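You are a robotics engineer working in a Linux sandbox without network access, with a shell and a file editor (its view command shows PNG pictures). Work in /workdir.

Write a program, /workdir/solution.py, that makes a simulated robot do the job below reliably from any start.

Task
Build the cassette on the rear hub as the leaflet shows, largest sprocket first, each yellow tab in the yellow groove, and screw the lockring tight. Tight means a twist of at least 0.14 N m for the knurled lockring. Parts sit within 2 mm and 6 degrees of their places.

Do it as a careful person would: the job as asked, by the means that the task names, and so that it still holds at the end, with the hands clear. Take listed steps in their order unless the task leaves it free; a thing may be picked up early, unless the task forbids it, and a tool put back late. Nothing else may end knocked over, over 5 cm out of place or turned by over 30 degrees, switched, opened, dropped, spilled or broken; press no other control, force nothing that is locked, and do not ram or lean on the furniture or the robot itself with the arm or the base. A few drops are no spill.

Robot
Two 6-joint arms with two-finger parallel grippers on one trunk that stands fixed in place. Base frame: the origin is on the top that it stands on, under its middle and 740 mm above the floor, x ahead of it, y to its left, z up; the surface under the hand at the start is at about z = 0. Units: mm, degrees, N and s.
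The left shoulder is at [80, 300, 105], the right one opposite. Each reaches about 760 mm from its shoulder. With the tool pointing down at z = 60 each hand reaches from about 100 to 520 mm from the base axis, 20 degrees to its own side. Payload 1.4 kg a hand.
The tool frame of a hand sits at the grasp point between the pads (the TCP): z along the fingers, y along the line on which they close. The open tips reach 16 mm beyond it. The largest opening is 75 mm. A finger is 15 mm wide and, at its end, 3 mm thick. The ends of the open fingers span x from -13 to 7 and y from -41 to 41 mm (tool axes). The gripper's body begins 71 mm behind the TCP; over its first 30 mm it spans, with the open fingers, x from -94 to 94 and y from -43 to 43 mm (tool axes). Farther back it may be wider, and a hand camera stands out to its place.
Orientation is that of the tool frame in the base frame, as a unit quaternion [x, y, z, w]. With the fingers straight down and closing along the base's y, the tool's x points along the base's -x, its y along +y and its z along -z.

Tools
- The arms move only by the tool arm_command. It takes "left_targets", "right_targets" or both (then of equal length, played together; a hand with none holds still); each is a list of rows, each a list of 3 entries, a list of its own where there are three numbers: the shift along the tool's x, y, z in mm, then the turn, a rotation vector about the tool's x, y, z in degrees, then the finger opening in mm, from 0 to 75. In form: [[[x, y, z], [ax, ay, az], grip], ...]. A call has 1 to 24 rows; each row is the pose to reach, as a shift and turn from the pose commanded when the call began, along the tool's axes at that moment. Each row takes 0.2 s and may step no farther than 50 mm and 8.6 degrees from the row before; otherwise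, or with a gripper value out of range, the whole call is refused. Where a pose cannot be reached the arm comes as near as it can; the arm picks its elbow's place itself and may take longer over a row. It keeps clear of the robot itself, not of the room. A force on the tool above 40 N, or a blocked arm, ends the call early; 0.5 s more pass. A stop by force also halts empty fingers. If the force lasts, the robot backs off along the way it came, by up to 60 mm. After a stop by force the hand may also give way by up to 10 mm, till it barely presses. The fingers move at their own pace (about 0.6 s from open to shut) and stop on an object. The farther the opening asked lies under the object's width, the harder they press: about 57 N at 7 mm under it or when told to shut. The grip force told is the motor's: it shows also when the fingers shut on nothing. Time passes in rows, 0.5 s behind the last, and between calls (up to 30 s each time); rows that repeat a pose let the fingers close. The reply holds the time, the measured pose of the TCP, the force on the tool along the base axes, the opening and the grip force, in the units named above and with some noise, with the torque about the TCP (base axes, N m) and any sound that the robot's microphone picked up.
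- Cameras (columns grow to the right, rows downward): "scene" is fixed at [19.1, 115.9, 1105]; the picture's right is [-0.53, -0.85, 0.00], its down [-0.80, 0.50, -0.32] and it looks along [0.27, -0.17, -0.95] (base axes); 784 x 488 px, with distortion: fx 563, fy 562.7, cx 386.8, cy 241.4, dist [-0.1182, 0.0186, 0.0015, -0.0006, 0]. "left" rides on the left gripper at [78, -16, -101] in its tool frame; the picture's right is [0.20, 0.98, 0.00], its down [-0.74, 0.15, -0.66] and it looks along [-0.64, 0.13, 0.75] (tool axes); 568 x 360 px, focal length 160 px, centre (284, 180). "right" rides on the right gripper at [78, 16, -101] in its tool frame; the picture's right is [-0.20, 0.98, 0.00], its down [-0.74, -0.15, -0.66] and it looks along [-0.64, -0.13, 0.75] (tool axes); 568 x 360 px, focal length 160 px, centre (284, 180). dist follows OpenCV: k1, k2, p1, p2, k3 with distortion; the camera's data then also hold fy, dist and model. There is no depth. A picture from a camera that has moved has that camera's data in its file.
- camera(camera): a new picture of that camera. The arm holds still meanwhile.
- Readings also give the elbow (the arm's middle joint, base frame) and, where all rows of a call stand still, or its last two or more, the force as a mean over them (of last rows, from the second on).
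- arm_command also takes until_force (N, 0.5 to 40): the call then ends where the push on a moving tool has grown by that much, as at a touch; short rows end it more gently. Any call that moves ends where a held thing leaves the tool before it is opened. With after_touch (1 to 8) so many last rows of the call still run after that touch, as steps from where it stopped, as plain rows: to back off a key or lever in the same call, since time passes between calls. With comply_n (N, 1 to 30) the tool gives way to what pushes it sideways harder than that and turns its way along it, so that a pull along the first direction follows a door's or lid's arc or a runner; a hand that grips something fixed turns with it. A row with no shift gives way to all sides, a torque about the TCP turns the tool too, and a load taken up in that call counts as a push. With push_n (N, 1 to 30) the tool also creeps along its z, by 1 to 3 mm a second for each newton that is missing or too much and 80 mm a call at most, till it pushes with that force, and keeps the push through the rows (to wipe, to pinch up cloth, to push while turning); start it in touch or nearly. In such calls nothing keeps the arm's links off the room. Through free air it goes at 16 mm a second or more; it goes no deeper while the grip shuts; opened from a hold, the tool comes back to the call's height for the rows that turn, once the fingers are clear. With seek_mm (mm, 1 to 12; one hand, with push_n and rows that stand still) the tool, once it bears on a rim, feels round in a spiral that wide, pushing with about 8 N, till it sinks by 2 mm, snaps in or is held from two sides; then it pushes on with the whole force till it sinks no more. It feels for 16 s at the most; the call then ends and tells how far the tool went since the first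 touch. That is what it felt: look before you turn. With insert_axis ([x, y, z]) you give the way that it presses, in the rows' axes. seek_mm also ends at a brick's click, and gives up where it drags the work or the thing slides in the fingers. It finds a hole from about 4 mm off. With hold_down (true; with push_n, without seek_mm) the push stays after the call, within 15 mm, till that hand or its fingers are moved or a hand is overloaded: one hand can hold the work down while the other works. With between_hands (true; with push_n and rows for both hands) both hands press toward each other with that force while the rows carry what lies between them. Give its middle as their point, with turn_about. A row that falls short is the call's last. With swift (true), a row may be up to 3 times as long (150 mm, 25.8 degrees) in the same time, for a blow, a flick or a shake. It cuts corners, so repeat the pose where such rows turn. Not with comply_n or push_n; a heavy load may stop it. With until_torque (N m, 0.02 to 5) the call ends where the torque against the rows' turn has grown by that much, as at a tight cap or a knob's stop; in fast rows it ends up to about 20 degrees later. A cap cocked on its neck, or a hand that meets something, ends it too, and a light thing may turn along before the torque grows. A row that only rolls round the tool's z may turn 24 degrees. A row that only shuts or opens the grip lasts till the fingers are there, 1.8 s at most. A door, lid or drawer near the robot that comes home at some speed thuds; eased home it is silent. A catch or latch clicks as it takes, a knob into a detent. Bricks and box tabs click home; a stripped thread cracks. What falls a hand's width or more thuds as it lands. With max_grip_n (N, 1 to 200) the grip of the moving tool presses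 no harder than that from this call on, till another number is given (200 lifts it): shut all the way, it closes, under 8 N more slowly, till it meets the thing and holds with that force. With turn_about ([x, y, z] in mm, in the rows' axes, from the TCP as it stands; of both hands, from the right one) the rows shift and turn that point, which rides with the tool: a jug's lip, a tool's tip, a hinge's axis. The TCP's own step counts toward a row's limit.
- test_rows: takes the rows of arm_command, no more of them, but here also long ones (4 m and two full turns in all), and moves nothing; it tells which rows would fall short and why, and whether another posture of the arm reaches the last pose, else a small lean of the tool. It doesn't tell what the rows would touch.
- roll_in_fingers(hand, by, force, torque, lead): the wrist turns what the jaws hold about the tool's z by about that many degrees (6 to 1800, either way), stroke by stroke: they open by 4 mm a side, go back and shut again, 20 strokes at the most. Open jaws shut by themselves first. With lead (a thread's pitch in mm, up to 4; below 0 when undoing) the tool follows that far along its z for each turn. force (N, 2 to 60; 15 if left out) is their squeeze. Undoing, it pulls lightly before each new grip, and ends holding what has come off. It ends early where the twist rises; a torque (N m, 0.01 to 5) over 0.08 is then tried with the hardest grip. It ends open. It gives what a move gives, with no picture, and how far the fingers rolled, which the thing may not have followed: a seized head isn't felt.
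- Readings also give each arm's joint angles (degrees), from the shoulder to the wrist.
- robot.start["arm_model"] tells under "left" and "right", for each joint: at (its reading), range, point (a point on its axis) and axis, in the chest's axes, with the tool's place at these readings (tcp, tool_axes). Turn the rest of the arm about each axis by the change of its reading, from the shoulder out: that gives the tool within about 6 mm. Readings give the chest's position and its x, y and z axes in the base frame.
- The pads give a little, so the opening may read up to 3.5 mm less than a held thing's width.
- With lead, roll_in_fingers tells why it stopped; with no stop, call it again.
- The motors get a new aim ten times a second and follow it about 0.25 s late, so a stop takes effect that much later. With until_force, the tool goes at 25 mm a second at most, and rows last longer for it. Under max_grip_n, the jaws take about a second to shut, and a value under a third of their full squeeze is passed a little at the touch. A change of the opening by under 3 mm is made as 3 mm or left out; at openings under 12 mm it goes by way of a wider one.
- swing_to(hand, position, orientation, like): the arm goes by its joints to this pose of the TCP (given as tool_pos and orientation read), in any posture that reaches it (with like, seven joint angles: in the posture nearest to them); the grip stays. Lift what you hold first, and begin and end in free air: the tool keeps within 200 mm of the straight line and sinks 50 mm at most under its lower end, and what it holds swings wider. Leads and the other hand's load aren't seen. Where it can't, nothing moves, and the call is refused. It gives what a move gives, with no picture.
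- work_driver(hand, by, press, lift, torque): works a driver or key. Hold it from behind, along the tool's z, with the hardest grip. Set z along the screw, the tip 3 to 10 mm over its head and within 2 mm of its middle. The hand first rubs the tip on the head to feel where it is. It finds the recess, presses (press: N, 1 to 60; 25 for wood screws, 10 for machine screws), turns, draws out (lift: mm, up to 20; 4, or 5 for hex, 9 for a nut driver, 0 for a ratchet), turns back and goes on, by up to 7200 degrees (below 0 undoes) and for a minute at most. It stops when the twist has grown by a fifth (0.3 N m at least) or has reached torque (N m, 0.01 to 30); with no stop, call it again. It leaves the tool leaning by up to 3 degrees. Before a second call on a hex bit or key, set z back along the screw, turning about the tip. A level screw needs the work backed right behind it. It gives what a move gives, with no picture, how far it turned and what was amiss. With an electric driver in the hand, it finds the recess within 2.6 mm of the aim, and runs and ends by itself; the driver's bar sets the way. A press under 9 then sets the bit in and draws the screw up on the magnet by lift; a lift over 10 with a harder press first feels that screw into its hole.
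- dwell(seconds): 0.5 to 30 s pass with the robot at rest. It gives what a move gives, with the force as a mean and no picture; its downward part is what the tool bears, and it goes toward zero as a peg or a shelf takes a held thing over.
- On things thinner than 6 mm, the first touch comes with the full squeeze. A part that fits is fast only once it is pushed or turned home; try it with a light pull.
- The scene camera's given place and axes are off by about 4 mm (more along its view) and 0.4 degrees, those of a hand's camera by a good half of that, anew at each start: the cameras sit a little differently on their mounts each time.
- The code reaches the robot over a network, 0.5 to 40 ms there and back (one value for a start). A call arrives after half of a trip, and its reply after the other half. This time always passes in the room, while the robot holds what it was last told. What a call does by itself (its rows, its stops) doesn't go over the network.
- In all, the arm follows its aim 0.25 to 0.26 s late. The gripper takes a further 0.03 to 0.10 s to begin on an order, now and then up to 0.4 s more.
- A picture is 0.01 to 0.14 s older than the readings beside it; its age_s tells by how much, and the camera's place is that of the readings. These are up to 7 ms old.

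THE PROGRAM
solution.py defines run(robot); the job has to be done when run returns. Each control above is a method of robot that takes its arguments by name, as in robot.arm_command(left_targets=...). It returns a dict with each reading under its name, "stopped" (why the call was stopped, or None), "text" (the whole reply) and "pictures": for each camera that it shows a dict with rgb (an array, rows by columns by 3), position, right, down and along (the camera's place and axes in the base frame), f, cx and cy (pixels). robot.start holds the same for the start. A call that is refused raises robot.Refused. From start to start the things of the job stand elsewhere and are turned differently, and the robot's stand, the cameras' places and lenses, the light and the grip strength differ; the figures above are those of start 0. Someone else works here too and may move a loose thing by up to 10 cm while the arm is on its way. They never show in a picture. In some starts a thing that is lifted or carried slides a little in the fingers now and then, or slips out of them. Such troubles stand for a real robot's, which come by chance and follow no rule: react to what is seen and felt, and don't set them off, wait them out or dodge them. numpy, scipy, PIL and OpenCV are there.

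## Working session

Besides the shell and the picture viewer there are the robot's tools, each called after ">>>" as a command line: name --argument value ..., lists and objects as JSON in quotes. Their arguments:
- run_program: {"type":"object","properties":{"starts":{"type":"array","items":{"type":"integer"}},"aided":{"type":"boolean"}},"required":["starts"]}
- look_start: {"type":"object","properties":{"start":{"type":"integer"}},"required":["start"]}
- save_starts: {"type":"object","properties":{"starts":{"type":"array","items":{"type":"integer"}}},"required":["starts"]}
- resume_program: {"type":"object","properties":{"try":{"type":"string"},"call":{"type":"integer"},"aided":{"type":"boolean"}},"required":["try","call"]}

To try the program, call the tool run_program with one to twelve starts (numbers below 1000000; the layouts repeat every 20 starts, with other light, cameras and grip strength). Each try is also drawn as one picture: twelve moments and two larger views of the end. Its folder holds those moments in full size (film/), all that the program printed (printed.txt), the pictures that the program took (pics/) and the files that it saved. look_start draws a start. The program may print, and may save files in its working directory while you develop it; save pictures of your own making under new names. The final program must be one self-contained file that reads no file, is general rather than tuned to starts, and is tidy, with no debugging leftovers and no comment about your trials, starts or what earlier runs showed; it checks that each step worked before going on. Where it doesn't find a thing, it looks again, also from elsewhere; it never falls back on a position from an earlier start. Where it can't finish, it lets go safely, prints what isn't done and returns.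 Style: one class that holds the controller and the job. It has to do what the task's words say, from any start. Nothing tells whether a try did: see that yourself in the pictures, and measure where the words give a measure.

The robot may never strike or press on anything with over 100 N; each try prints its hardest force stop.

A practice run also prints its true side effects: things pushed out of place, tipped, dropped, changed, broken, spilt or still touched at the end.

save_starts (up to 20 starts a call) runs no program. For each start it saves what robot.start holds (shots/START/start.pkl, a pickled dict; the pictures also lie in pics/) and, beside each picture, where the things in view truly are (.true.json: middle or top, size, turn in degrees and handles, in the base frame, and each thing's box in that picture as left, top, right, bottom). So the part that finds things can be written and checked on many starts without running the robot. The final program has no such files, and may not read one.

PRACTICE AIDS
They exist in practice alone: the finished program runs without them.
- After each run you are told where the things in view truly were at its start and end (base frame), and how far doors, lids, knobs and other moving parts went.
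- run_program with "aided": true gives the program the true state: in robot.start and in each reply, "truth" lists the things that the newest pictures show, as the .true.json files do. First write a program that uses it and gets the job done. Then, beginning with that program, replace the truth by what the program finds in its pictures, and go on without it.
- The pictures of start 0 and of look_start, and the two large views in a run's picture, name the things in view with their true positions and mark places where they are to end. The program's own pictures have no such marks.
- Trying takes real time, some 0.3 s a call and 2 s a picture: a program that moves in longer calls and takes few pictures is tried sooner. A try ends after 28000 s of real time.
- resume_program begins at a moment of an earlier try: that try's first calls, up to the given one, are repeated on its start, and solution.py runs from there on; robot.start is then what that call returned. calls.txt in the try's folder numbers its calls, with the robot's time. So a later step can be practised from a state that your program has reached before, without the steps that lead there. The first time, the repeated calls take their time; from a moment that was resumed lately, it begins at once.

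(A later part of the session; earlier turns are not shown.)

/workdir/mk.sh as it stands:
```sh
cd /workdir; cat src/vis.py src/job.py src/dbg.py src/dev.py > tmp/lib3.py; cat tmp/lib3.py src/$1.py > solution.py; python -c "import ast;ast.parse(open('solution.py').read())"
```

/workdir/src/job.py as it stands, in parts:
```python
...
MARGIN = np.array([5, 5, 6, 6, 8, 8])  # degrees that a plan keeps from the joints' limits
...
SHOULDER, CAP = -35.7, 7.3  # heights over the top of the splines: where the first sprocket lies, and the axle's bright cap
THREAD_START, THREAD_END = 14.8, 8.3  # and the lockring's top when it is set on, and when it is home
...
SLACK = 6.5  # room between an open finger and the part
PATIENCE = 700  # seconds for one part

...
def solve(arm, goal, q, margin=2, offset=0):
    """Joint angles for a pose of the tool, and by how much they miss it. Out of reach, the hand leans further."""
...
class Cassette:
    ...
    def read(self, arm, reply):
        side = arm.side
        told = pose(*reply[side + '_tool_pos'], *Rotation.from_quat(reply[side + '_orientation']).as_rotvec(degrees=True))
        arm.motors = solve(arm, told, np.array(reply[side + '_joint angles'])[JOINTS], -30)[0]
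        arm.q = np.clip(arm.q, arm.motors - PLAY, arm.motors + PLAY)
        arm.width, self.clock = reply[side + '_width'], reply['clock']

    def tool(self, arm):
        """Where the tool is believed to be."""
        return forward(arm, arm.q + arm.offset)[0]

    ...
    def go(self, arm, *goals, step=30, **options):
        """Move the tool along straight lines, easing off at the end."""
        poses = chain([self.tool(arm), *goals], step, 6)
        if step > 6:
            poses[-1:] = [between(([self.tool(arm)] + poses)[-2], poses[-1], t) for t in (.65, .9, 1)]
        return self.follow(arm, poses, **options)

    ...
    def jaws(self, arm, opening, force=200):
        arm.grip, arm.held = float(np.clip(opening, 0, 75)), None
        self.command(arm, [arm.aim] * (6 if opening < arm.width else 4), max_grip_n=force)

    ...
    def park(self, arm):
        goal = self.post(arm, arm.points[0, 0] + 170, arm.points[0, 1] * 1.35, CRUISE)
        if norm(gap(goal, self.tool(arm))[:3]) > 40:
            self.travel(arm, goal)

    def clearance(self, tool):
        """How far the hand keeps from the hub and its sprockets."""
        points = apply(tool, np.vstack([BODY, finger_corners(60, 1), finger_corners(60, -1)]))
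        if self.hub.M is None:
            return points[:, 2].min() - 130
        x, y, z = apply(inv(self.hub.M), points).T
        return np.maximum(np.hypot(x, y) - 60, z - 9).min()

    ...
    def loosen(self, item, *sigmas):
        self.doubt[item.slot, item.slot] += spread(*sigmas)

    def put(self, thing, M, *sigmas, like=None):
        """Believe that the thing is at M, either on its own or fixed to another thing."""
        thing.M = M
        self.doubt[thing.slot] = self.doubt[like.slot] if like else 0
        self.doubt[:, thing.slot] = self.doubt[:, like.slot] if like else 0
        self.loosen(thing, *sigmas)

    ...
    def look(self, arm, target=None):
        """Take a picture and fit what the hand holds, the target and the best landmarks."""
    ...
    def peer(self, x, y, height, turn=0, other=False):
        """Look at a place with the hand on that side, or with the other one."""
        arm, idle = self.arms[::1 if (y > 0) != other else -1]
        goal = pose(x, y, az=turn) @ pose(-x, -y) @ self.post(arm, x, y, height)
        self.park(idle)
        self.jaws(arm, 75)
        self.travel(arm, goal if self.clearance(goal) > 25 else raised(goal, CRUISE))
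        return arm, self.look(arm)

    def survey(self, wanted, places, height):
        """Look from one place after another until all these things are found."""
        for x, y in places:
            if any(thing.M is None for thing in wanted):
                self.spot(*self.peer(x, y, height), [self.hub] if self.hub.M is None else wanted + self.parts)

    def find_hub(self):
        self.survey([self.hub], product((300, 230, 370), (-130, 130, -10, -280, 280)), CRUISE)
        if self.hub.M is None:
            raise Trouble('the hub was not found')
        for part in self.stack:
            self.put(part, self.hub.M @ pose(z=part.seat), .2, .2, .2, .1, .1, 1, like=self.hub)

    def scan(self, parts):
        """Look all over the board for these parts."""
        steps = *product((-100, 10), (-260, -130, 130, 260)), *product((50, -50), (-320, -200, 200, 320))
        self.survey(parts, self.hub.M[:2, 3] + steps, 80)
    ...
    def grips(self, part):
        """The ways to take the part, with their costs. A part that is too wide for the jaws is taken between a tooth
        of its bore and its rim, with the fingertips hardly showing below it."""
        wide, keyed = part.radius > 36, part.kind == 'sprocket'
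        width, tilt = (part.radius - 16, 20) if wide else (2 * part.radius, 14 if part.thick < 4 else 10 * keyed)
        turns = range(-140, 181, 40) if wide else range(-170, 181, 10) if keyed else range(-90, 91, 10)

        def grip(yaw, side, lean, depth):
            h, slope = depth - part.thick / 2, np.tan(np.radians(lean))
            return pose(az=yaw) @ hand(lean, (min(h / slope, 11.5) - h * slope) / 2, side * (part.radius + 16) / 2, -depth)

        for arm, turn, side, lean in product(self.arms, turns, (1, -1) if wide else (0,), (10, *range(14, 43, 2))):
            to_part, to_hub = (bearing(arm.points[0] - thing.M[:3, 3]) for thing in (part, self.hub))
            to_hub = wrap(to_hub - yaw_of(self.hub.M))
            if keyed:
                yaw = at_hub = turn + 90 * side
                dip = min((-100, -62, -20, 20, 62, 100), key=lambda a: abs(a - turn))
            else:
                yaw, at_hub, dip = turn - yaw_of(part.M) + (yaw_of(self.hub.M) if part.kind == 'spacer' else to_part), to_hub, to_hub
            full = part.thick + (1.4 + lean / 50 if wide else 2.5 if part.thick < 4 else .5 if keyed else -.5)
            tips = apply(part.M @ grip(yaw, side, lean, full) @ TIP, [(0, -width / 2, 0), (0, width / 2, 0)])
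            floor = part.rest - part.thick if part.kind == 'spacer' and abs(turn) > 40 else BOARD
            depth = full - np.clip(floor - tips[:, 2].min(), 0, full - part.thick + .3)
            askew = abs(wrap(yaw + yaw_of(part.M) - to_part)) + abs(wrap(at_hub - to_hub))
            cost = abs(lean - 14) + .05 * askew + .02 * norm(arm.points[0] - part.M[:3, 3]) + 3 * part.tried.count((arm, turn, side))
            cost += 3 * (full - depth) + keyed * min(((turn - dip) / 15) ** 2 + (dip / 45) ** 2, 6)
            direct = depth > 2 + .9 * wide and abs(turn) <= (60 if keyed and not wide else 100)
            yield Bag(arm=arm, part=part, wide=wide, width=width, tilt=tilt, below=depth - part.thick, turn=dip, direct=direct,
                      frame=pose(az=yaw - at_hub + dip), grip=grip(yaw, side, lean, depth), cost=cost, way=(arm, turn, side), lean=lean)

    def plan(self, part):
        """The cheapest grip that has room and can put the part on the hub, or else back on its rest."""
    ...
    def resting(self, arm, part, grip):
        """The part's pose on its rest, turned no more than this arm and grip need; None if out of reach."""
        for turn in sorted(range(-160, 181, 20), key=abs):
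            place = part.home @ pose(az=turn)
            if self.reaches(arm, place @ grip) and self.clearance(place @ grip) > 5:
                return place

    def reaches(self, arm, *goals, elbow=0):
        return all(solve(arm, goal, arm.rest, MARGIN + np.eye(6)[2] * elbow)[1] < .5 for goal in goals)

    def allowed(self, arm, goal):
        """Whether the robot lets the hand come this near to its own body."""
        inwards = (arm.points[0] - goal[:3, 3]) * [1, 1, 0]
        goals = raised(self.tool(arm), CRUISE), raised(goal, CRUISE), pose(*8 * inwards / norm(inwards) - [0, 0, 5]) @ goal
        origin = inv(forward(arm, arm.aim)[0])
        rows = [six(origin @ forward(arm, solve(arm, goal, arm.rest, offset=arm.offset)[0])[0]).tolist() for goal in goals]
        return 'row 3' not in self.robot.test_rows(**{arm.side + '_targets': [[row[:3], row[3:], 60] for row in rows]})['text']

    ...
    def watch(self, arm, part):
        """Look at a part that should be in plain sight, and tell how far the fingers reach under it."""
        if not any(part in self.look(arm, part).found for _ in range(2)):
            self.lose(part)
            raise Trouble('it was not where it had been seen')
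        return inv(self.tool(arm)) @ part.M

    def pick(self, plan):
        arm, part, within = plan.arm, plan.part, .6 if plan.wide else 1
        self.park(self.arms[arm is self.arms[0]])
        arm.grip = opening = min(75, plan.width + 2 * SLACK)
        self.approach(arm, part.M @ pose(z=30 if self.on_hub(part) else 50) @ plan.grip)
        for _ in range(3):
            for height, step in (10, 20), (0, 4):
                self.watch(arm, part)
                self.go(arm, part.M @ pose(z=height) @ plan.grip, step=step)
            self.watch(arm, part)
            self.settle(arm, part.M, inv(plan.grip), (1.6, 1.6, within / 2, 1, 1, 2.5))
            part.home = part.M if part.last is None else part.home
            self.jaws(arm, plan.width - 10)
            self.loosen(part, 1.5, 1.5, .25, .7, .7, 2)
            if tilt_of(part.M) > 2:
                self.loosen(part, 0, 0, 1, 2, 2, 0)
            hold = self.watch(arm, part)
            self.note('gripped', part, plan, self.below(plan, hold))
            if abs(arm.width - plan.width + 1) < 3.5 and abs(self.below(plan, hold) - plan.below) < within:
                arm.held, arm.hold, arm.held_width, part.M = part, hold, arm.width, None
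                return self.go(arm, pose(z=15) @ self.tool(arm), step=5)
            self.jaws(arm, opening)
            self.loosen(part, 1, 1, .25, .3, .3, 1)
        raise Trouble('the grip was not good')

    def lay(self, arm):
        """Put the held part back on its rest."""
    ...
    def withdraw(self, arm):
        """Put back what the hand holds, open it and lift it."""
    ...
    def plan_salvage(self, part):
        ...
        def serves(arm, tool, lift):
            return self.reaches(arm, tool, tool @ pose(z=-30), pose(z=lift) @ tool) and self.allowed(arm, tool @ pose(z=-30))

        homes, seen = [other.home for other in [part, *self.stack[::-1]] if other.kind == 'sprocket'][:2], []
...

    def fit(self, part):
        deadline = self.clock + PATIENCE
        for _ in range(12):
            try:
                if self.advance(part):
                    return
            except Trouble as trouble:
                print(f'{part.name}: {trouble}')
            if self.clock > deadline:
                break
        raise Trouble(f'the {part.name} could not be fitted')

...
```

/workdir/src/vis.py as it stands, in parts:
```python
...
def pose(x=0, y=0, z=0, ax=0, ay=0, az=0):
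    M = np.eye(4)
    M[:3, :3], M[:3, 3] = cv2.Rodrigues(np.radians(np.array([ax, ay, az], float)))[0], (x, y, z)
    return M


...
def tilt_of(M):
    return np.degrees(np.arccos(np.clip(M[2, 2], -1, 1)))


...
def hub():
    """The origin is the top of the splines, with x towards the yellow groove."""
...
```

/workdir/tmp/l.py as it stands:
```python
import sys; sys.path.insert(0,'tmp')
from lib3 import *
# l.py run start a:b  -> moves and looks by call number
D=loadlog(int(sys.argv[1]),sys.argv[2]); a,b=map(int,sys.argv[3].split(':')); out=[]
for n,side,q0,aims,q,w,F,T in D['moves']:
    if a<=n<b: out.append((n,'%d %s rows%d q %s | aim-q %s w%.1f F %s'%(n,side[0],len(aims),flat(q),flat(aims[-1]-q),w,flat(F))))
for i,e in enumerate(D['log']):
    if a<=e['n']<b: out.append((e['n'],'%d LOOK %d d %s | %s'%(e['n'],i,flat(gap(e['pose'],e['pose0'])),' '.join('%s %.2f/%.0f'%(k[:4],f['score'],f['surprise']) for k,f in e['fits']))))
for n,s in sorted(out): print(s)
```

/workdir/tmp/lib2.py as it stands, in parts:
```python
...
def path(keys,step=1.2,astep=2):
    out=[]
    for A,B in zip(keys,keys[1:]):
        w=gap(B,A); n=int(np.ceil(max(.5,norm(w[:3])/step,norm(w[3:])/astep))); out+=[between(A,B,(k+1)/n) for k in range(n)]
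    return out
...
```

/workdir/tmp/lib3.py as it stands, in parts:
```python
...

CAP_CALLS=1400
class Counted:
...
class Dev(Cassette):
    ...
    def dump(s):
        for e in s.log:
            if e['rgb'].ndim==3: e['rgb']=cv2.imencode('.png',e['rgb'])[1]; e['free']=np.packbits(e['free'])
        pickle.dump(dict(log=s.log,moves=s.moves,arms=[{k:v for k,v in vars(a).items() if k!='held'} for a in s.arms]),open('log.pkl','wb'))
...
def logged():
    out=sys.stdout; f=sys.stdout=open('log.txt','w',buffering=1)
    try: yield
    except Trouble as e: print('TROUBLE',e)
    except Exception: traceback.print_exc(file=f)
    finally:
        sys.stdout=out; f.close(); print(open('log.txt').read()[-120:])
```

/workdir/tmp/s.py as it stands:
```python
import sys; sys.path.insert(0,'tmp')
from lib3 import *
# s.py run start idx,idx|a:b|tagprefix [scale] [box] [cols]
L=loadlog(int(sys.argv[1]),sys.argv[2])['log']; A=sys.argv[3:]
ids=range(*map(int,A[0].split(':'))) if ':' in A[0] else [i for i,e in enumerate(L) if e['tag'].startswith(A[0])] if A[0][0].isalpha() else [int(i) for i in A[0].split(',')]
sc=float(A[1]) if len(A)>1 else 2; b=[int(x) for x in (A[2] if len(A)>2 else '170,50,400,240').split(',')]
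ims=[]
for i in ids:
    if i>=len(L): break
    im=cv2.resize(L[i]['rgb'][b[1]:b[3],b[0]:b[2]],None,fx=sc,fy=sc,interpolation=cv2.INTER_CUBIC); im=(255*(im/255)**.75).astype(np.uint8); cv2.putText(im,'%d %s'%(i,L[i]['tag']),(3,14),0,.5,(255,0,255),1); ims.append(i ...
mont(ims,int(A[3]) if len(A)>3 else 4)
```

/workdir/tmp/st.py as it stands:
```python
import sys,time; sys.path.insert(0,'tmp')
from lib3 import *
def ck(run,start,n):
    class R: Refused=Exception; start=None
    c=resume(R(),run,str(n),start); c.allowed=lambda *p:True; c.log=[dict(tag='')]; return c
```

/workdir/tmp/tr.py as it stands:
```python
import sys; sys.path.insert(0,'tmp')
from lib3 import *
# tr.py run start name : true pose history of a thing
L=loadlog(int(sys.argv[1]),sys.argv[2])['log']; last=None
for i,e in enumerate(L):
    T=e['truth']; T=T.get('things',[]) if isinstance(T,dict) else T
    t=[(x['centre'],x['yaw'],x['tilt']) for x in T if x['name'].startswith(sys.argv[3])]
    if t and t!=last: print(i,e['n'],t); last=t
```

View /workdir/tmp/a.png

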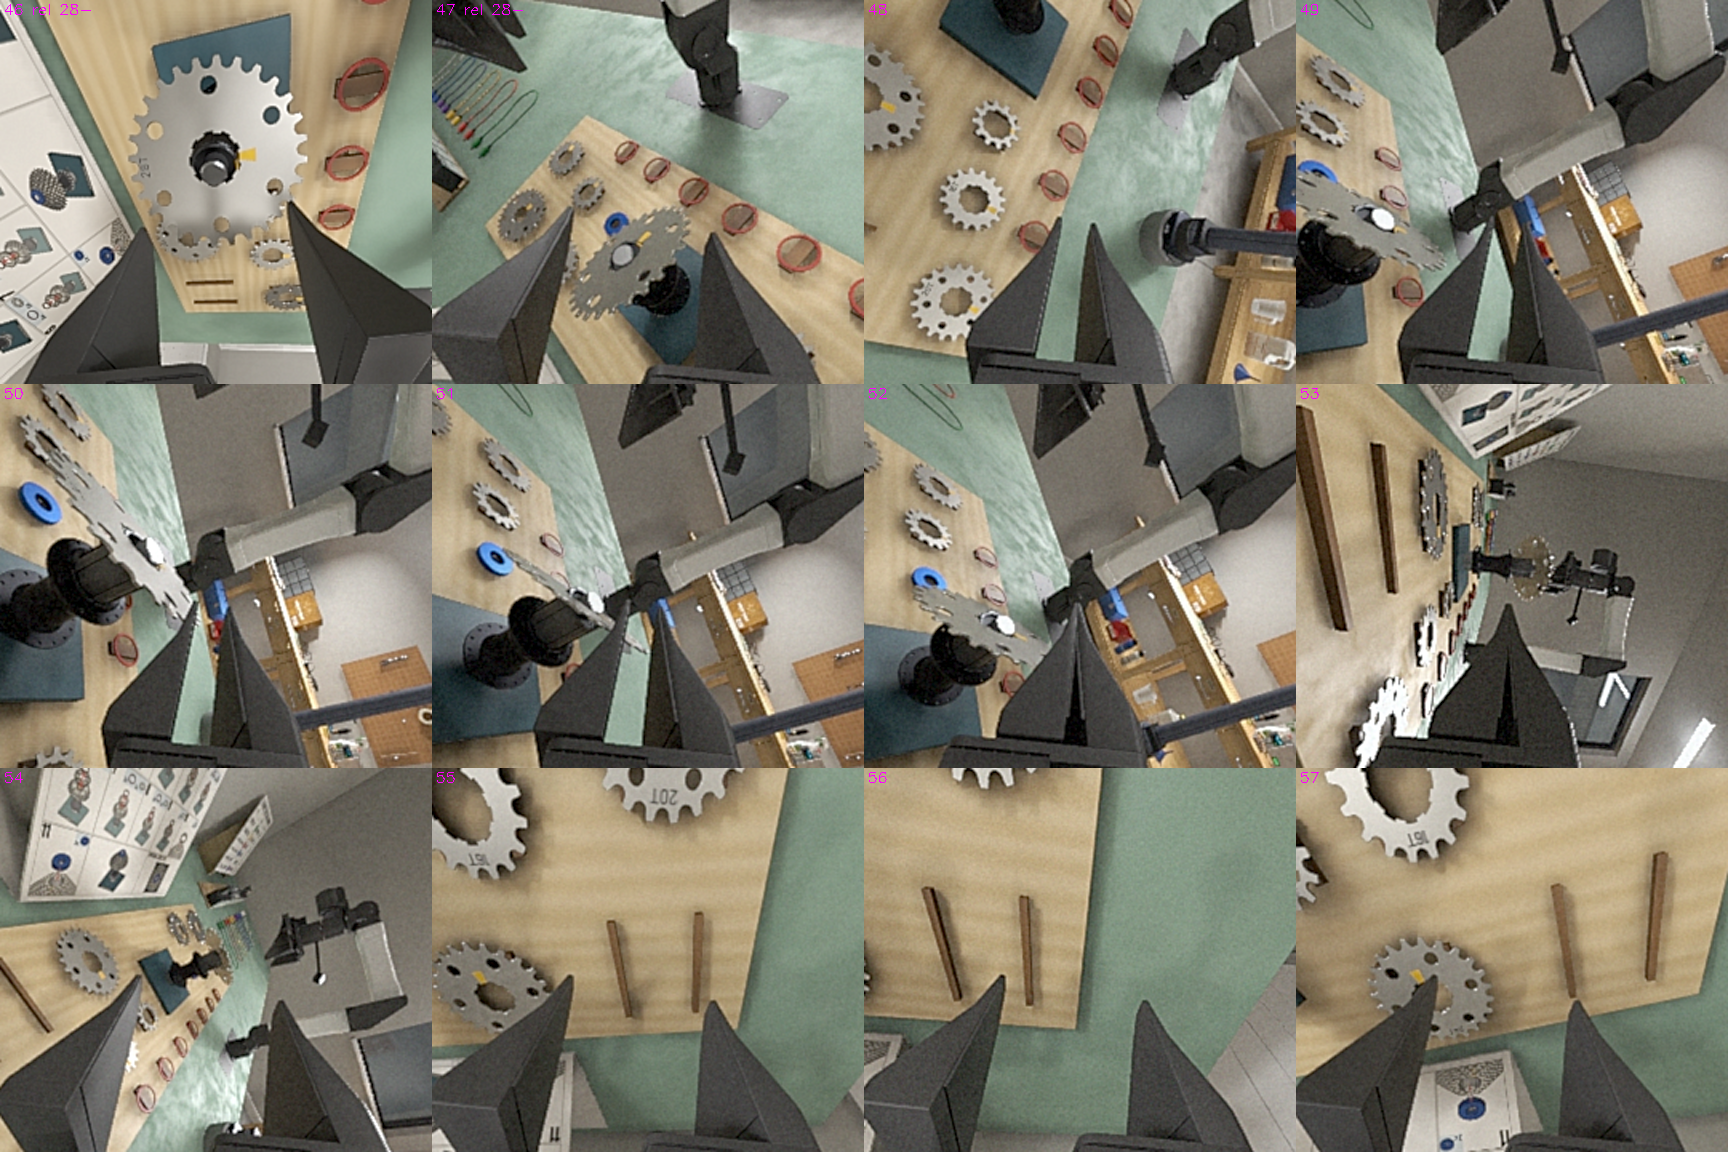

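```bash
cd /workdir && python tmp/l.py 55 18 30:62; python tmp/tr.py 55 18 'cassette spacer' | cut -c1-260 | head -12;  python tmp/s.py 55 18 8:20 2.4 210,70,370,210 4
```

```text
30 l rows12 q 17.2 10.2 100.2 69.2 88.4 -2.4 | aim-q -0.1 0.6 0.3 -0.4 0.0 -0.3 w75.0 F -0.5 -0.4 1.2
31 LOOK 8 d 1.2 -1.2 1.2 -0.1 -0.1 0.4 | 16-t 1.00/1 20-t 0.94/0 12-t 0.98/0 24-t 0.94/2 28-t 0.92/0
33 l rows16 q -30.9 -9.7 95.6 85.9 89.1 -2.4 | aim-q -0.3 0.6 -0.5 0.2 -0.3 -0.4 w75.0 F -0.2 -2.0 -0.9
34 r rows24 q 64.7 3.7 109.1 56.6 88.3 -4.6 | aim-q 0.0 0.7 0.5 -0.6 -0.3 -0.5 w53.0 F 1.2 0.2 -0.2
35 r rows1 q 64.6 3.9 109.9 55.7 88.3 -4.7 | aim-q 0.1 0.5 0.3 -0.4 -0.2 -0.4 w53.0 F -0.2 -0.7 1.1
36 LOOK 9 d -0.5 -1.5 -0.4 -0.1 0.0 0.1 | lock 1.00/0 spac 0.99/6 spac 0.94/1 12-t 0.79/2
37 r rows4 q 64.3 5.9 116.9 46.4 87.5 -8.1 | aim-q -0.2 0.6 0.4 -0.5 -0.3 -0.5 w53.0 F 0.3 0.5 0.7
38 LOOK 10 d -0.1 -0.3 -0.2 0.1 -0.0 -0.0 | lock 0.99/1 spac 0.98/2 spac 0.99/1 spac 0.82/1
39 r rows3 q 64.4 6.9 118.4 43.9 87.9 -5.6 | aim-q -0.1 0.5 0.4 -0.4 0.4 0.5 w53.0 F 1.1 0.6 0.5
40 LOOK 11 d 0.1 -0.3 0.1 -0.0 -0.1 0.1 | lock 0.96/1 spac 0.99/1 spac 0.99/0
41 r rows1 q 64.4 6.8 118.5 43.9 87.9 -5.7 | aim-q -0.1 -0.1 -0.3 -0.2 0.0 0.1 w53.0 F 0.4 0.0 -0.2
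42 r rows6 q 64.4 6.8 118.5 43.9 87.9 -5.7 | aim-q -0.1 -0.1 -0.3 -0.2 0.0 0.1 w46.2 F -0.2 0.5 -0.5
43 LOOK 12 d -0.1 -0.0 -0.1 -0.0 0.0 -0.1 | lock 0.96/1 spac 1.00/1 spac 0.97/0
44 r rows4 q 64.4 6.8 118.4 44.0 87.9 -5.7 | aim-q -0.1 -0.1 -0.3 -0.2 0.0 0.1 w53.2 F 0.1 -0.5 0.1
45 LOOK 13 d 0.0 0.0 -0.0 -0.0 -0.0 -0.0 | lock 0.97/0 spac 1.00/0 spac 0.99/0
46 r rows3 q 64.5 5.6 116.9 45.7 88.1 -4.9 | aim-q 0.3 -0.6 -0.7 0.6 0.5 0.5 w53.2 F -0.4 -0.3 -0.6
47 LOOK 14 d 0.3 -0.3 -0.2 -0.0 -0.1 0.0 | lock 0.99/1 spac 1.00/0 spac 0.98/1 spac 0.82/0
48 r rows4 q 64.3 6.7 118.5 43.9 88.6 -3.8 | aim-q -0.1 0.6 0.2 -0.4 0.3 0.6 w53.2 F -0.7 -0.6 -0.1
49 LOOK 15 d -0.3 0.1 0.2 0.1 -0.0 0.1 | lock 0.95/0 spac 1.00/2 spac 0.99/1
50 r rows1 q 64.3 6.7 118.6 43.9 88.5 -3.8 | aim-q -0.0 0.0 -0.2 0.1 0.1 0.0 w53.2 F -0.5 -0.7 0.0
51 r rows6 q 64.3 6.1 117.9 44.6 88.3 -3.7 | aim-q -0.0 0.6 0.4 -0.5 0.3 -0.0 w30.2 F -1.9 0.4 1.2
52 LOOK 16 d -0.0 -0.0 -0.1 -0.0 0.0 -0.1 | lock 0.96/1 spac 0.99/1 spac 0.09/4
53 LOOK 17 d -0.0 -0.0 -0.1 0.0 -0.0 -0.0 | lock 0.97/1 spac 1.00/0 spac 0.06/9
54 r rows19 q 64.2 5.1 81.1 82.3 88.2 -3.9 | aim-q 0.1 0.8 -0.9 0.7 0.1 0.2 w30.2 F -0.4 -0.9 -0.7
55 r rows4 q 64.2 5.5 80.7 82.5 88.2 -4.0 | aim-q 0.1 0.4 -0.6 0.5 0.1 0.3 w74.5 F 0.1 -2.3 -0.5
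56 r rows10 q 72.3 14.9 95.2 73.2 90.1 1.0 | aim-q -0.2 0.6 0.3 -0.3 -0.3 0.1 w74.5 F 0.2 0.7 0.2
57 LOOK 18 d -1.8 0.5 -0.5 0.2 -0.1 -0.0 | lock 1.00/0 spac 1.00/0 spac 0.89/6 22-t 0.71/4 spac 0.99/0
59 r rows17 q 72.4 16.8 96.3 68.8 104.3 32.0 | aim-q -0.3 0.6 0.3 -0.3 0.3 0.1 w53.5 F -0.3 -0.1 0.4
60 LOOK 19 d 0.4 0.9 -0.6 -0.3 -0.3 -0.4 | lock 0.98/0 spac 1.00/0 22-t 0.49/0 spac 1.00/1 14-t 0.78/2 spac 0.81/1
61 r rows4 q 71.7 17.5 104.5 59.9 104.3 29.8 | aim-q -0.2 0.6 0.1 -0.1 0.6 -0.5 w53.5 F -0.3 0.7 0.8
0 4 [([176.0, 194.0, 17.0], -90.0, 0), ([176.0, 119.0, 17.0], -90.0, 0), ([176.0, 44.0, 17.0], -90.0, 0), ([176.0, -31.0, 17.0], -90.0, 0), ([176.0, -106.0, 17.0], -90.0, 0), ([176.0, -181.0, 17.0], -90.0, 0), ([176.0, -256.0, 17.0], -90.0, 0)]
16 52 [([176.0, 194.0, 17.0], -90.0, 0), ([176.0, 119.0, 17.0], -90.0, 0), ([176.0, 44.0, 17.0], -90.0, 0), ([165.0, -21.0, 15.0], -83.0, 14), ([176.0, -106.0, 17.0], -90.0, 0), ([176.0, -181.0, 17.0], -90.0, 0), ([176.0, -256.0, 17.0], -90.0, 0)]
22 80 [([176.0, 194.0, 17.0], -90.0, 0), ([176.0, 119.0, 17.0], -90.0, 0), ([176.0, 44.0, 17.0], -90.0, 0), ([163.0, -25.0, 21.0], -62.0, 11), ([176.0, -106.0, 17.0], -90.0, 0), ([176.0, -181.0, 17.0], -90.0, 0), ([176.0, -256.0, 17.0], -90.0, 0)]
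24 85 [([176.0, 194.0, 17.0], -90.0, 0), ([176.0, 119.0, 17.0], -90.0, 0), ([176.0, 44.0, 17.0], -90.0, 0), ([164.0, -27.0, 14.0], -62.0, 15), ([176.0, -106.0, 17.0], -90.0, 0), ([176.0, -181.0, 17.0], -90.0, 0), ([176.0, -256.0, 17.0], -90.0, 0)]
28 99 [([176.0, 194.0, 17.0], -90.0, 0), ([176.0, 119.0, 17.0], -90.0, 0), ([176.0, 44.0, 17.0], -90.0, 0), ([164.0, -26.0, 15.0], -63.0, 14), ([176.0, -106.0, 17.0], -90.0, 0), ([176.0, -181.0, 17.0], -90.0, 0), ([176.0, -256.0, 17.0], -90.0, 0)]
30 104 [([176.0, 194.0, 17.0], -90.0, 0), ([176.0, 119.0, 17.0], -90.0, 0), ([176.0, 44.0, 17.0], -90.0, 0), ([301.0, -27.0, 170.0], -32.0, 27), ([176.0, -106.0, 17.0], -90.0, 0), ([176.0, -181.0, 17.0], -90.0, 0), ([176.0, -256.0, 17.0], -90.0, 0)]
31 111 [([176.0, 194.0, 17.0], -90.0, 0), ([176.0, 119.0, 17.0], -90.0, 0), ([176.0, 44.0, 17.0], -90.0, 0), ([305.0, -30.0, 136.0], -32.0, 39), ([176.0, -106.0, 17.0], -90.0, 0), ([176.0, -181.0, 17.0], -90.0, 0), ([176.0, -256.0, 17.0], -90.0, 0)]
37 137 [([176.0, 194.0, 17.0], -90.0, 0), ([176.0, 119.0, 17.0], -90.0, 0), ([176.0, 44.0, 17.0], -90.0, 0), ([305.0, -30.0, 135.0], -32.0, 39), ([176.0, -106.0, 17.0], -90.0, 0), ([176.0, -181.0, 17.0], -90.0, 0), ([176.0, -256.0, 17.0], -90.0, 0)]
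38 141 [([176.0, 194.0, 17.0], -90.0, 0), ([176.0, 119.0, 17.0], -90.0, 0), ([176.0, 44.0, 17.0], -90.0, 0), ([297.0, -29.0, 170.0], -19.0, 17), ([176.0, -106.0, 17.0], -90.0, 0), ([176.0, -181.0, 17.0], -90.0, 0), ([176.0, -256.0, 17.0], -90.0, 0)]
39 144 [([176.0, 194.0, 17.0], -90.0, 0), ([176.0, 119.0, 17.0], -90.0, 0), ([176.0, 44.0, 17.0], -90.0, 0), ([299.0, -26.0, 147.0], -19.0, 15), ([176.0, -106.0, 17.0], -90.0, 0), ([176.0, -181.0, 17.0], -90.0, 0), ([176.0, -256.0, 17.0], -90.0, 0)]
40 149 [([176.0, 194.0, 17.0], -90.0, 0), ([176.0, 119.0, 17.0], -90.0, 0), ([176.0, 44.0, 17.0], -90.0, 0), ([301.0, -30.0, 128.0], -20.0, 1), ([176.0, -106.0, 17.0], -90.0, 0), ([176.0, -181.0, 17.0], -90.0, 0), ([176.0, -256.0, 17.0], -90.0, 0)]
41 153 [([176.0, 194.0, 17.0], -90.0, 0), ([176.0, 119.0, 17.0], -90.0, 0), ([176.0, 44.0, 17.0], -90.0, 0), ([301.0, -30.0, 106.0], -20.0, 0), ([176.0, -106.0, 17.0], -90.0, 0), ([176.0, -181.0, 17.0], -90.0, 0), ([176.0, -256.0, 17.0], -90.0, 0)]
```

View /workdir/tmp/a.png

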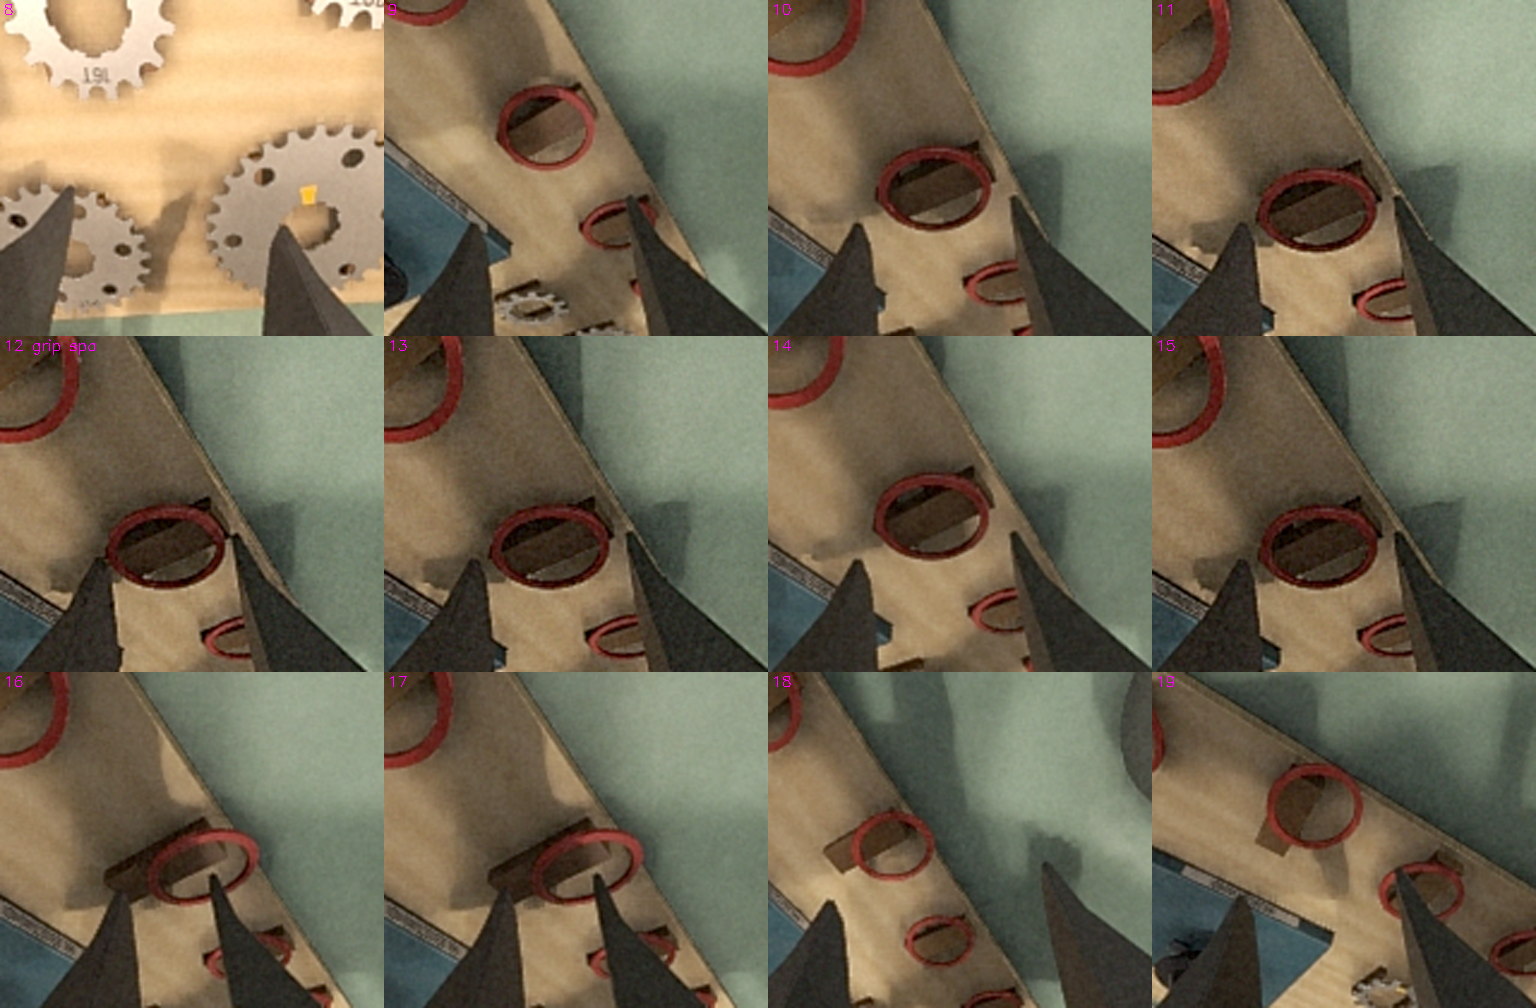

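```bash
cd /workdir && diff <(sed -n '/def grips/,/def resting/p' old/job_054.py) <(sed -n '/def grips/,/def resting/p' src/job.py); grep -o "#[0-9]* sp [lr][0-9]*,-\?[0-9]*[a-z ]*;[^#]\{0,40\}" runs/054_start{104,118,113}/log.txt | cut -c1-110; python - <<'E'
import pickle,sys
sys.path.insert(0,'tmp')
from st import *
c=ck(55,18,32)
print(c.arms[0].limits, c.arms[1].limits, c.arms[0].rest)
E
```

```text
6d5
<         full = part.thick + (1.6 if wide else 2.5 if part.thick < 4 else .5 if keyed else -.5)
20a20
>             full = part.thick + (1.4 + lean / 50 if wide else 2.5 if part.thick < 4 else .5 if keyed else -.5)
27c27
<             direct = depth > 2 + .9 * wide and abs(turn) <= (100 if wide else 60 if keyed else 40)
---
>             direct = depth > 2 + .9 * wide and abs(turn) <= (60 if keyed and not wide else 100)
37c37
<                 if (self.reaches(plan.arm, *goals) if direct else self.resting(plan.arm, part, plan.grip) is not None) and self.allowed(plan):
---
>                 if (self.reaches(plan.arm, *goals) if direct else self.resting(plan.arm, part, plan.grip) is not None) and self.allowed(plan.arm, part.M @ plan.grip):
runs/054_start104/log.txt:#59 sp l14,0; g -0.9 p1.9; hooked -0.0 0.3 -6.4 0.1 -
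runs/054_start104/log.txt:#119 sp l14,-40; g -1.3 p2.3; hooked 0.5 -0.1 -4.8 0.2 -
runs/054_start104/log.txt:#186 sp l14,-40; g -1.3 p2.1; hooked 0.3 -0.0 -4.8 -0.2 
runs/054_start104/log.txt:#247 sp r20,10; g -0.9 p2.4; hooked -0.4 0.2 -4.9 -0.3 
runs/054_start104/log.txt:#312 sp r14,40; g -1.3 p2.7; hooked 0.2 0.4 -5.1 -0.6 1
runs/054_start104/log.txt:#375 sp r14,10; g -0.9 p2.2; hooked -0.1 0.1 -5.0 -0.5 
runs/054_start104/log.txt:#481 sp l36,-40;  SHORT 482 rm can: row 13 (row 13: the 
runs/054_start104/log.txt:#508 sp r14,-30; g -0.9 p2.9; hooked -0.5 0.1 -3.4 -0.5 
runs/054_start118/log.txt:#60 sp l14,0; g -1.1 p2.3; hooked 0.1 0.0 -3.3 0.7 -0
runs/054_start118/log.txt:#119 sp l14,-40; g -1.4 p2.1; hooked -0.2 0.2 -7.4 0.2 -
runs/054_start118/log.txt:#180 sp l14,-40; g -1.1 p2.7; hooked 0.1 0.0 -5.6 -0.1 -
runs/054_start118/log.txt:#243 sp r20,10; g -0.9 p2.0; hooked -0.2 0.2 -6.1 0.5 0
runs/054_start118/log.txt:#303 sp r14,40; g -1.4 p2.7; hooked 0.0 0.1 -6.8 0.2 0.
runs/054_start118/log.txt:#364 sp r14,10; g -0.9 p2.4; hooked -0.3 -0.0 -5.7 0.5 
runs/054_start118/log.txt:#432 sp r10,-30; g -0.9 p2.7; hooked -1.1 0.1 -4.7 0.4 -
runs/054_start113/log.txt:#58 sp r14,40; g -1.0 p2.0; hooked -0.4 0.2 -5.1 0.2 0
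runs/054_start113/log.txt:#121 sp r14,40; g -1.3 p1.8; hooked -0.2 -0.0 -7.0 -0.2
runs/054_start113/log.txt:#180 sp r14,40;spacer: it was not where it had been see
runs/054_start113/log.txt:#192 sp r14,30; g -1.3 p-0.7; hooked -0.6 0.3 -5.2 0.2 
runs/054_start113/log.txt:#336 sp r20,10;spacer: it was not where it had been see
runs/054_start113/log.txt:#348 sp r22,0; g -0.7 p2.8; hooked -0.1 0.5 -1.6 0.8 -
runs/054_start113/log.txt:#452 sp r14,-30; g -0.7 p2.6; hooked -3.2 0.2 -0.4 -0.1 
runs/054_start113/log.txt:#612 sp r14,-60 rescue; g -1.3 p-0.2;  SHORT 636 arm can: row 8
[[-148.  173.]
 [ -88.  118.]
 [  42.  175.]
 [ -88.   88.]
 [   2.  178.]
 [-118.  118.]] [[-148.  173.]
 [ -88.  118.]
 [  42.  175.]
 [ -88.   88.]
 [   2.  178.]
 [-118.  118.]] [ 0.54 25.4  75.14 80.29 89.52  0.67]
```

```bash
cd /workdir && cp src/job.py old/job_055.py && python - <<'E'
p='src/job.py'; s=open(p).read()
def rep(a,b):
    global s
    assert s.count(a)==1,(s.count(a),a); s=s.replace(a,b)
rep("cost += 3 * (full - depth) + keyed","cost += 10 * (full - depth) + keyed")
rep("PATIENCE = 700 ","PATIENCE = 900 ")
rep("""    def reaches(self, arm, *goals, elbow=0):
        return all(solve(arm, goal, arm.rest, MARGIN + np.eye(6)[2] * elbow)[1] < .5 for goal in goals)
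""","""    def reaches(self, arm, *goals, elbow=0, offset=0):
        return all(solve(arm, goal, arm.rest, MARGIN + np.eye(6)[2] * elbow, offset)[1] < .5 for goal in goals)
""")
rep("""            return self.reaches(arm, tool, tool @ pose(z=-30), pose(z=lift) @ tool) and self.allowed(arm, tool @ pose(z=-30))
""","""            goals = tool @ pose(z=-30), tool, pose(z=lift) @ tool
            return self.reaches(arm, *goals, offset=arm.offset) and self.allowed(arm, goals[0])
""")
rep("""        self.look(arm)
        self.park(arm)

    # Threading""","""        self.look(arm)
        self.park(arm)
        self.survey([part], plan.home[:2, 3] + ((-40, 0), (-70, 0)), 80)
        if part.M is None:
            part.last = self.hub.M

    # Threading""")
rep("""            self.jaws(arm, plan.width - 10)
            self.loosen(part, 1.5, 1.5, .25, .7, .7, 2)
            if tilt_of(part.M) > 2:
                self.loosen(part, 0, 0, 1, 2, 2, 0)
            hold = self.watch(arm, part)
            self.note('gripped', part, plan, self.below(plan, hold))
            if abs(arm.width - plan.width + 1) < 3.5 and abs(self.below(plan, hold) - plan.below) < within:
                arm.held, arm.hold, arm.held_width, part.M = part, hold, arm.width, None
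                return self.go(arm, pose(z=15) @ self.tool(arm), step=5)
""","""            self.jaws(arm, plan.width - 10)
            self.loosen(part, 1.5, 1.5, .25, .7, .7, 2)
            aslant = tilt_of(part.M) > 2
            if aslant:
                self.loosen(part, 0, 0, 1, 2, 2, 0)
            hold = self.watch(arm, part)
            below = self.below(plan, hold)
            self.note('gripped', part, plan, below)
            exact = abs(below - plan.below) < within
            enough = exact or aslant and below > .6 - part.thick and self.resting(arm, part, plan.grip) is not None
            if enough and abs(arm.width - plan.width + 1) < 3.5:
                arm.held, arm.hold, arm.held_width, part.M, plan.direct = part, hold, arm.width, None, plan.direct and exact
                return self.go(arm, pose(z=15) @ self.tool(arm), step=5)
""")
i=s.index("    def fit(self, part):")
s=s[:i]+'''    def attempt(self, step, *arguments):
        """What the step tells, or None if it does not work."""
        try:
            return step(*arguments)
        except (Trouble, self.robot.Refused, np.linalg.LinAlgError) as trouble:
            print(f'Trouble: {trouble}.')

    def fit(self, part):
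        """Keep on with the part till it is finished, or till there is no more hope; tells which."""
        part.seat = THREAD_START if part.kind == 'lockring' else (self.stack[-1].seat if self.stack else SHOULDER) + part.thick
        deadline = self.clock + PATIENCE
        return any(self.clock < deadline and self.attempt(self.advance, part) for _ in range(14))

    def stand_back(self, arm):
        self.withdraw(arm)
        self.park(arm)
        return True

    def build(self):
        for part in self.parts[len(self.stack):]:
            if part.kind == 'spacer':
                spacers = [other for other in self.parts if other.kind == 'spacer' and other not in self.stack]
                part = min(spacers, key=lambda other: -other.M[1, 3] if other.M is not None else 1e9)
            if not self.fit(part):
                print(f'Not done: the {part.name} and all that comes after it. The lockring is not tight.')
                break
        else:
            print('The cassette is built and the lockring is tight.')
        for arm in self.arms:
            any(self.attempt(self.stand_back, arm) for _ in range(3))

    def note(self, *what):
        pass
'''
rep("""        if self.hub.M is None:
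            self.find_hub()
        if part.M is None:
""","""        if self.hub.M is None:
            self.find_hub()
        if part.M is None:
""")
rep("""        for part in self.stack:
            self.put(part, self.hub.M @ pose(z=part.seat), .2, .2, .2, .1, .1, 1, like=self.hub)

    def scan""","""        for part in self.stack:
            self.put(part, self.hub.M @ pose(z=part.seat), .2, .2, .2, .1, .1, 1, like=self.hub)
        if not self.stack:
            self.scan(self.parts)

    def scan""")
open(p,'w').write(s)
E
cat tmp/mock.py; grep -n "proceed\|\.fit(\|find_hub" src/y*.py | head -20
```

```text
import sys,time,os; sys.path.insert(0,'tmp')
from lib3 import *
class R:
    Refused=Exception
    def __init__(s): s.start=pickle.load(open('shots/0/start.pkl','rb')); s.w={'left':75,'right':75}; s.obj=0
    def test_rows(s,**k): return dict(text='')
    def arm_command(s,**k):
        side='left' if 'left_targets' in k else 'right'; a=c.arms[side=='right']; rows=k[side+'_targets']; assert 0<len(rows)<25
        P=np.eye(4)
        for r in rows:
            Q=pose(*r[0],*r[1]); d=six(inv(P)@Q); assert norm(d[:3])<50 and norm(d[3:])<8.6,d; P=Q; assert 0<=r[2]<=75
        M=forward(a,a.aim)[0]@P; q=solve(a,M,a.aim,-30)[0]; q=np.clip(a.motors,q-FRICTION,q+FRICTION); q[5]=a.motors[5] if len(rows)==3 and a.grip==0 else q[5]; M=forward(a,q)[0]; g=rows[-1][2]
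        w=max(g,s.obj-1) if g<s.obj-5 else g
        return {'clock':c.robot.n*1.3,'stopped':None,'text':'',side+'_tool_pos':M[:3,3],side+'_orientation':Rotation.from_matrix(M[:3,:3]).as_quat(),side+'_joint angles':np.insert(q,2,0),side+'_width':w,side+'_wrist_torque':[0,0,np.random.rand()*.4],side+'_ft_force':[0,0,0]}
class Mk(Dev):
    def look(s,arm,target=None): s.robot.n+=1; s.log.append(dict(tag='')); return Bag(found=s.things)
    def pick(s,plan): s.robot.r.obj=plan.width; Dev.pick(s,plan)
    def spot_on_hub(s,v,p,least):
        if p.kind=='spacer' and not hasattr(s,'once'): s.once=1; s.put(p,s.hub.M@pose(z=-9),0,0,0,0,0,0)
        else: s.put(p,s.hub.M@pose(z=p.seat),0,0,0,0,0,0); s.stack.append(p); print()
    def save(s,t): pass
    def hook(s,p,side): Dev.hook(s,p,side); return True
    def spot(s,arm,v,things):
        for t in things: t.M=t.home
B={28:(425,185,-82),26:(428,-448,-104),24:(435,40,-85),22:(438,-310,-73),20:(285,200,-99),18:(295,-465,-78),16:(310,85,-96),14:(320,-358,-106),12:(320,-8,-80)}
c=Mk(Counted(R())); sx,sy=0,100
c.hub.home=pose(350+sx,-130+sy,140.8,az=180); k=0
for t in c.parts:
    if t.kind=='sprocket': x,y,a=B[int(t.name[:2])]; t.home=pose(x+sx,y+sy,t.rest,az=a-90)
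    elif t.kind=='spacer': t.home=pose(226+sx,94-75*k+sy,t.rest); k+=1
    else: t.home=pose(328+sx,-266+sy,t.rest)
c.robot.truth=[]; c.build(); print('DONE',c.robot.n)
src/y10.py:7:        c.proceed()
src/y14.py:19:            c.find_hub(); c.scan(c.parts)
src/y14.py:25:                c.fit(p)
```

```bash
cd /workdir && cat > src/y2.py <<'E'
def run(robot):
    with logged():
        c=Dev(Counted(robot))
        try: c.build()
        finally: c.dump()
E
python - <<'E'
p='/workdir/src/job.py'; s=open(p).read()
s=s.replace("CAP_CALLS","CAP_CALLS")
open(p,'w').write(s)
p='/workdir/tmp/mock.py'; s=open(p).read()
s=s.replace("Refused=Exception","Refused=KeyError")
open(p,'w').write(s)
E
sh mk.sh y2 && time python tmp/mock.py 2>&1 | tail -30 | cut -c1-200
```

```text
#10 28 l16,20; g -1.0 p1.6; level -12.2 -2.0 -1.6 -0.3 9.1; hooked -12.2 -2.0 -1.6 -0.3 9.1 0.6 p1.6;
#42 sp l14,-10; g -1.0 p1.9; hooked 1.1 -0.0 -9.5 -0.0 -1.0 0.0 p1.9;
#81 26 r14,-20; g -1.0 p1.2; level -10.3 2.4 -3.7 0.9 8.0; hooked -10.3 2.4 -3.7 0.9 8.0 -1.0 p1.2;
#112 sp l14,-40; g -1.0 p1.9; hooked 1.2 -0.1 -9.6 0.0 -1.0 0.0 p1.9;
#141 24 l16,20; g -1.0 p1.5; level -12.0 -1.9 -1.4 -0.3 9.0; hooked -12.0 -1.9 -1.4 -0.3 9.0 0.9 p1.5;
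#171 sp l14,-40; g -1.0 p1.9; hooked 1.1 -0.0 -9.5 -0.0 -1.0 0.0 p1.9;
#203 22 r14,-20; g -1.0 p1.4; level -10.6 3.1 1.5 0.3 8.9; hooked -10.6 3.1 1.5 0.3 8.9 -1.2 p1.4;
#234 sp r20,-10; g -1.0 p1.8; hooked 1.9 0.0 -8.6 0.0 -0.9 -0.0 p1.8;
#263 20 l16,20; g -1.0 p1.6; level -11.7 -2.0 -1.4 -0.3 9.0; hooked -11.7 -2.0 -1.4 -0.3 9.0 0.6 p1.6;
#295 sp r14,40; g -1.0 p2.4; hooked 1.6 0.0 -9.1 0.0 -1.0 -0.0 p2.4;
#323 18 r14,60; g -1.0 p1.3; level -7.7 -1.2 -2.5 -0.2 7.8; hooked -7.7 -1.2 -2.5 -0.2 7.8 -0.1 p1.3;
#354 sp r14,30; g -1.0 p1.9; hooked 1.3 -0.0 -8.0 -0.0 -0.8 -0.0 p1.9;
#380 16 l16,-20; g -1.0 p1.8; level -6.9 -3.2 -3.8 -0.7 7.7; hooked -0.1 -3.1 -9.8 -0.8 -0.7 0.4 p1.8;
#412 sp r14,-20; g -1.0 p1.9; hooked 1.9 0.0 -8.6 0.0 -0.9 -0.0 p1.9;
#441 14 r14,30; g -1.0 p2.0; level -6.3 1.4 -2.2 0.3 7.8; hooked 0.7 1.6 -8.3 0.3 -0.8 -0.2 p2.0;
#472 12 l16,-20; g -1.0 p0.4; level -7.6 -3.7 -3.9 -0.8 5.9; hooked -0.3 -3.2 -9.7 -0.9 -0.6 0.4 p0.4;
#502 lo r14,-10; g -1.0 p-0.4;
 strokes 84 14; stroke 2268 z9.1 T0.61 [];The cassette is built and the lockring is tight.
DONE 686
real	0m9.158s
user	0m9.128s
sys	0m0.134s
```

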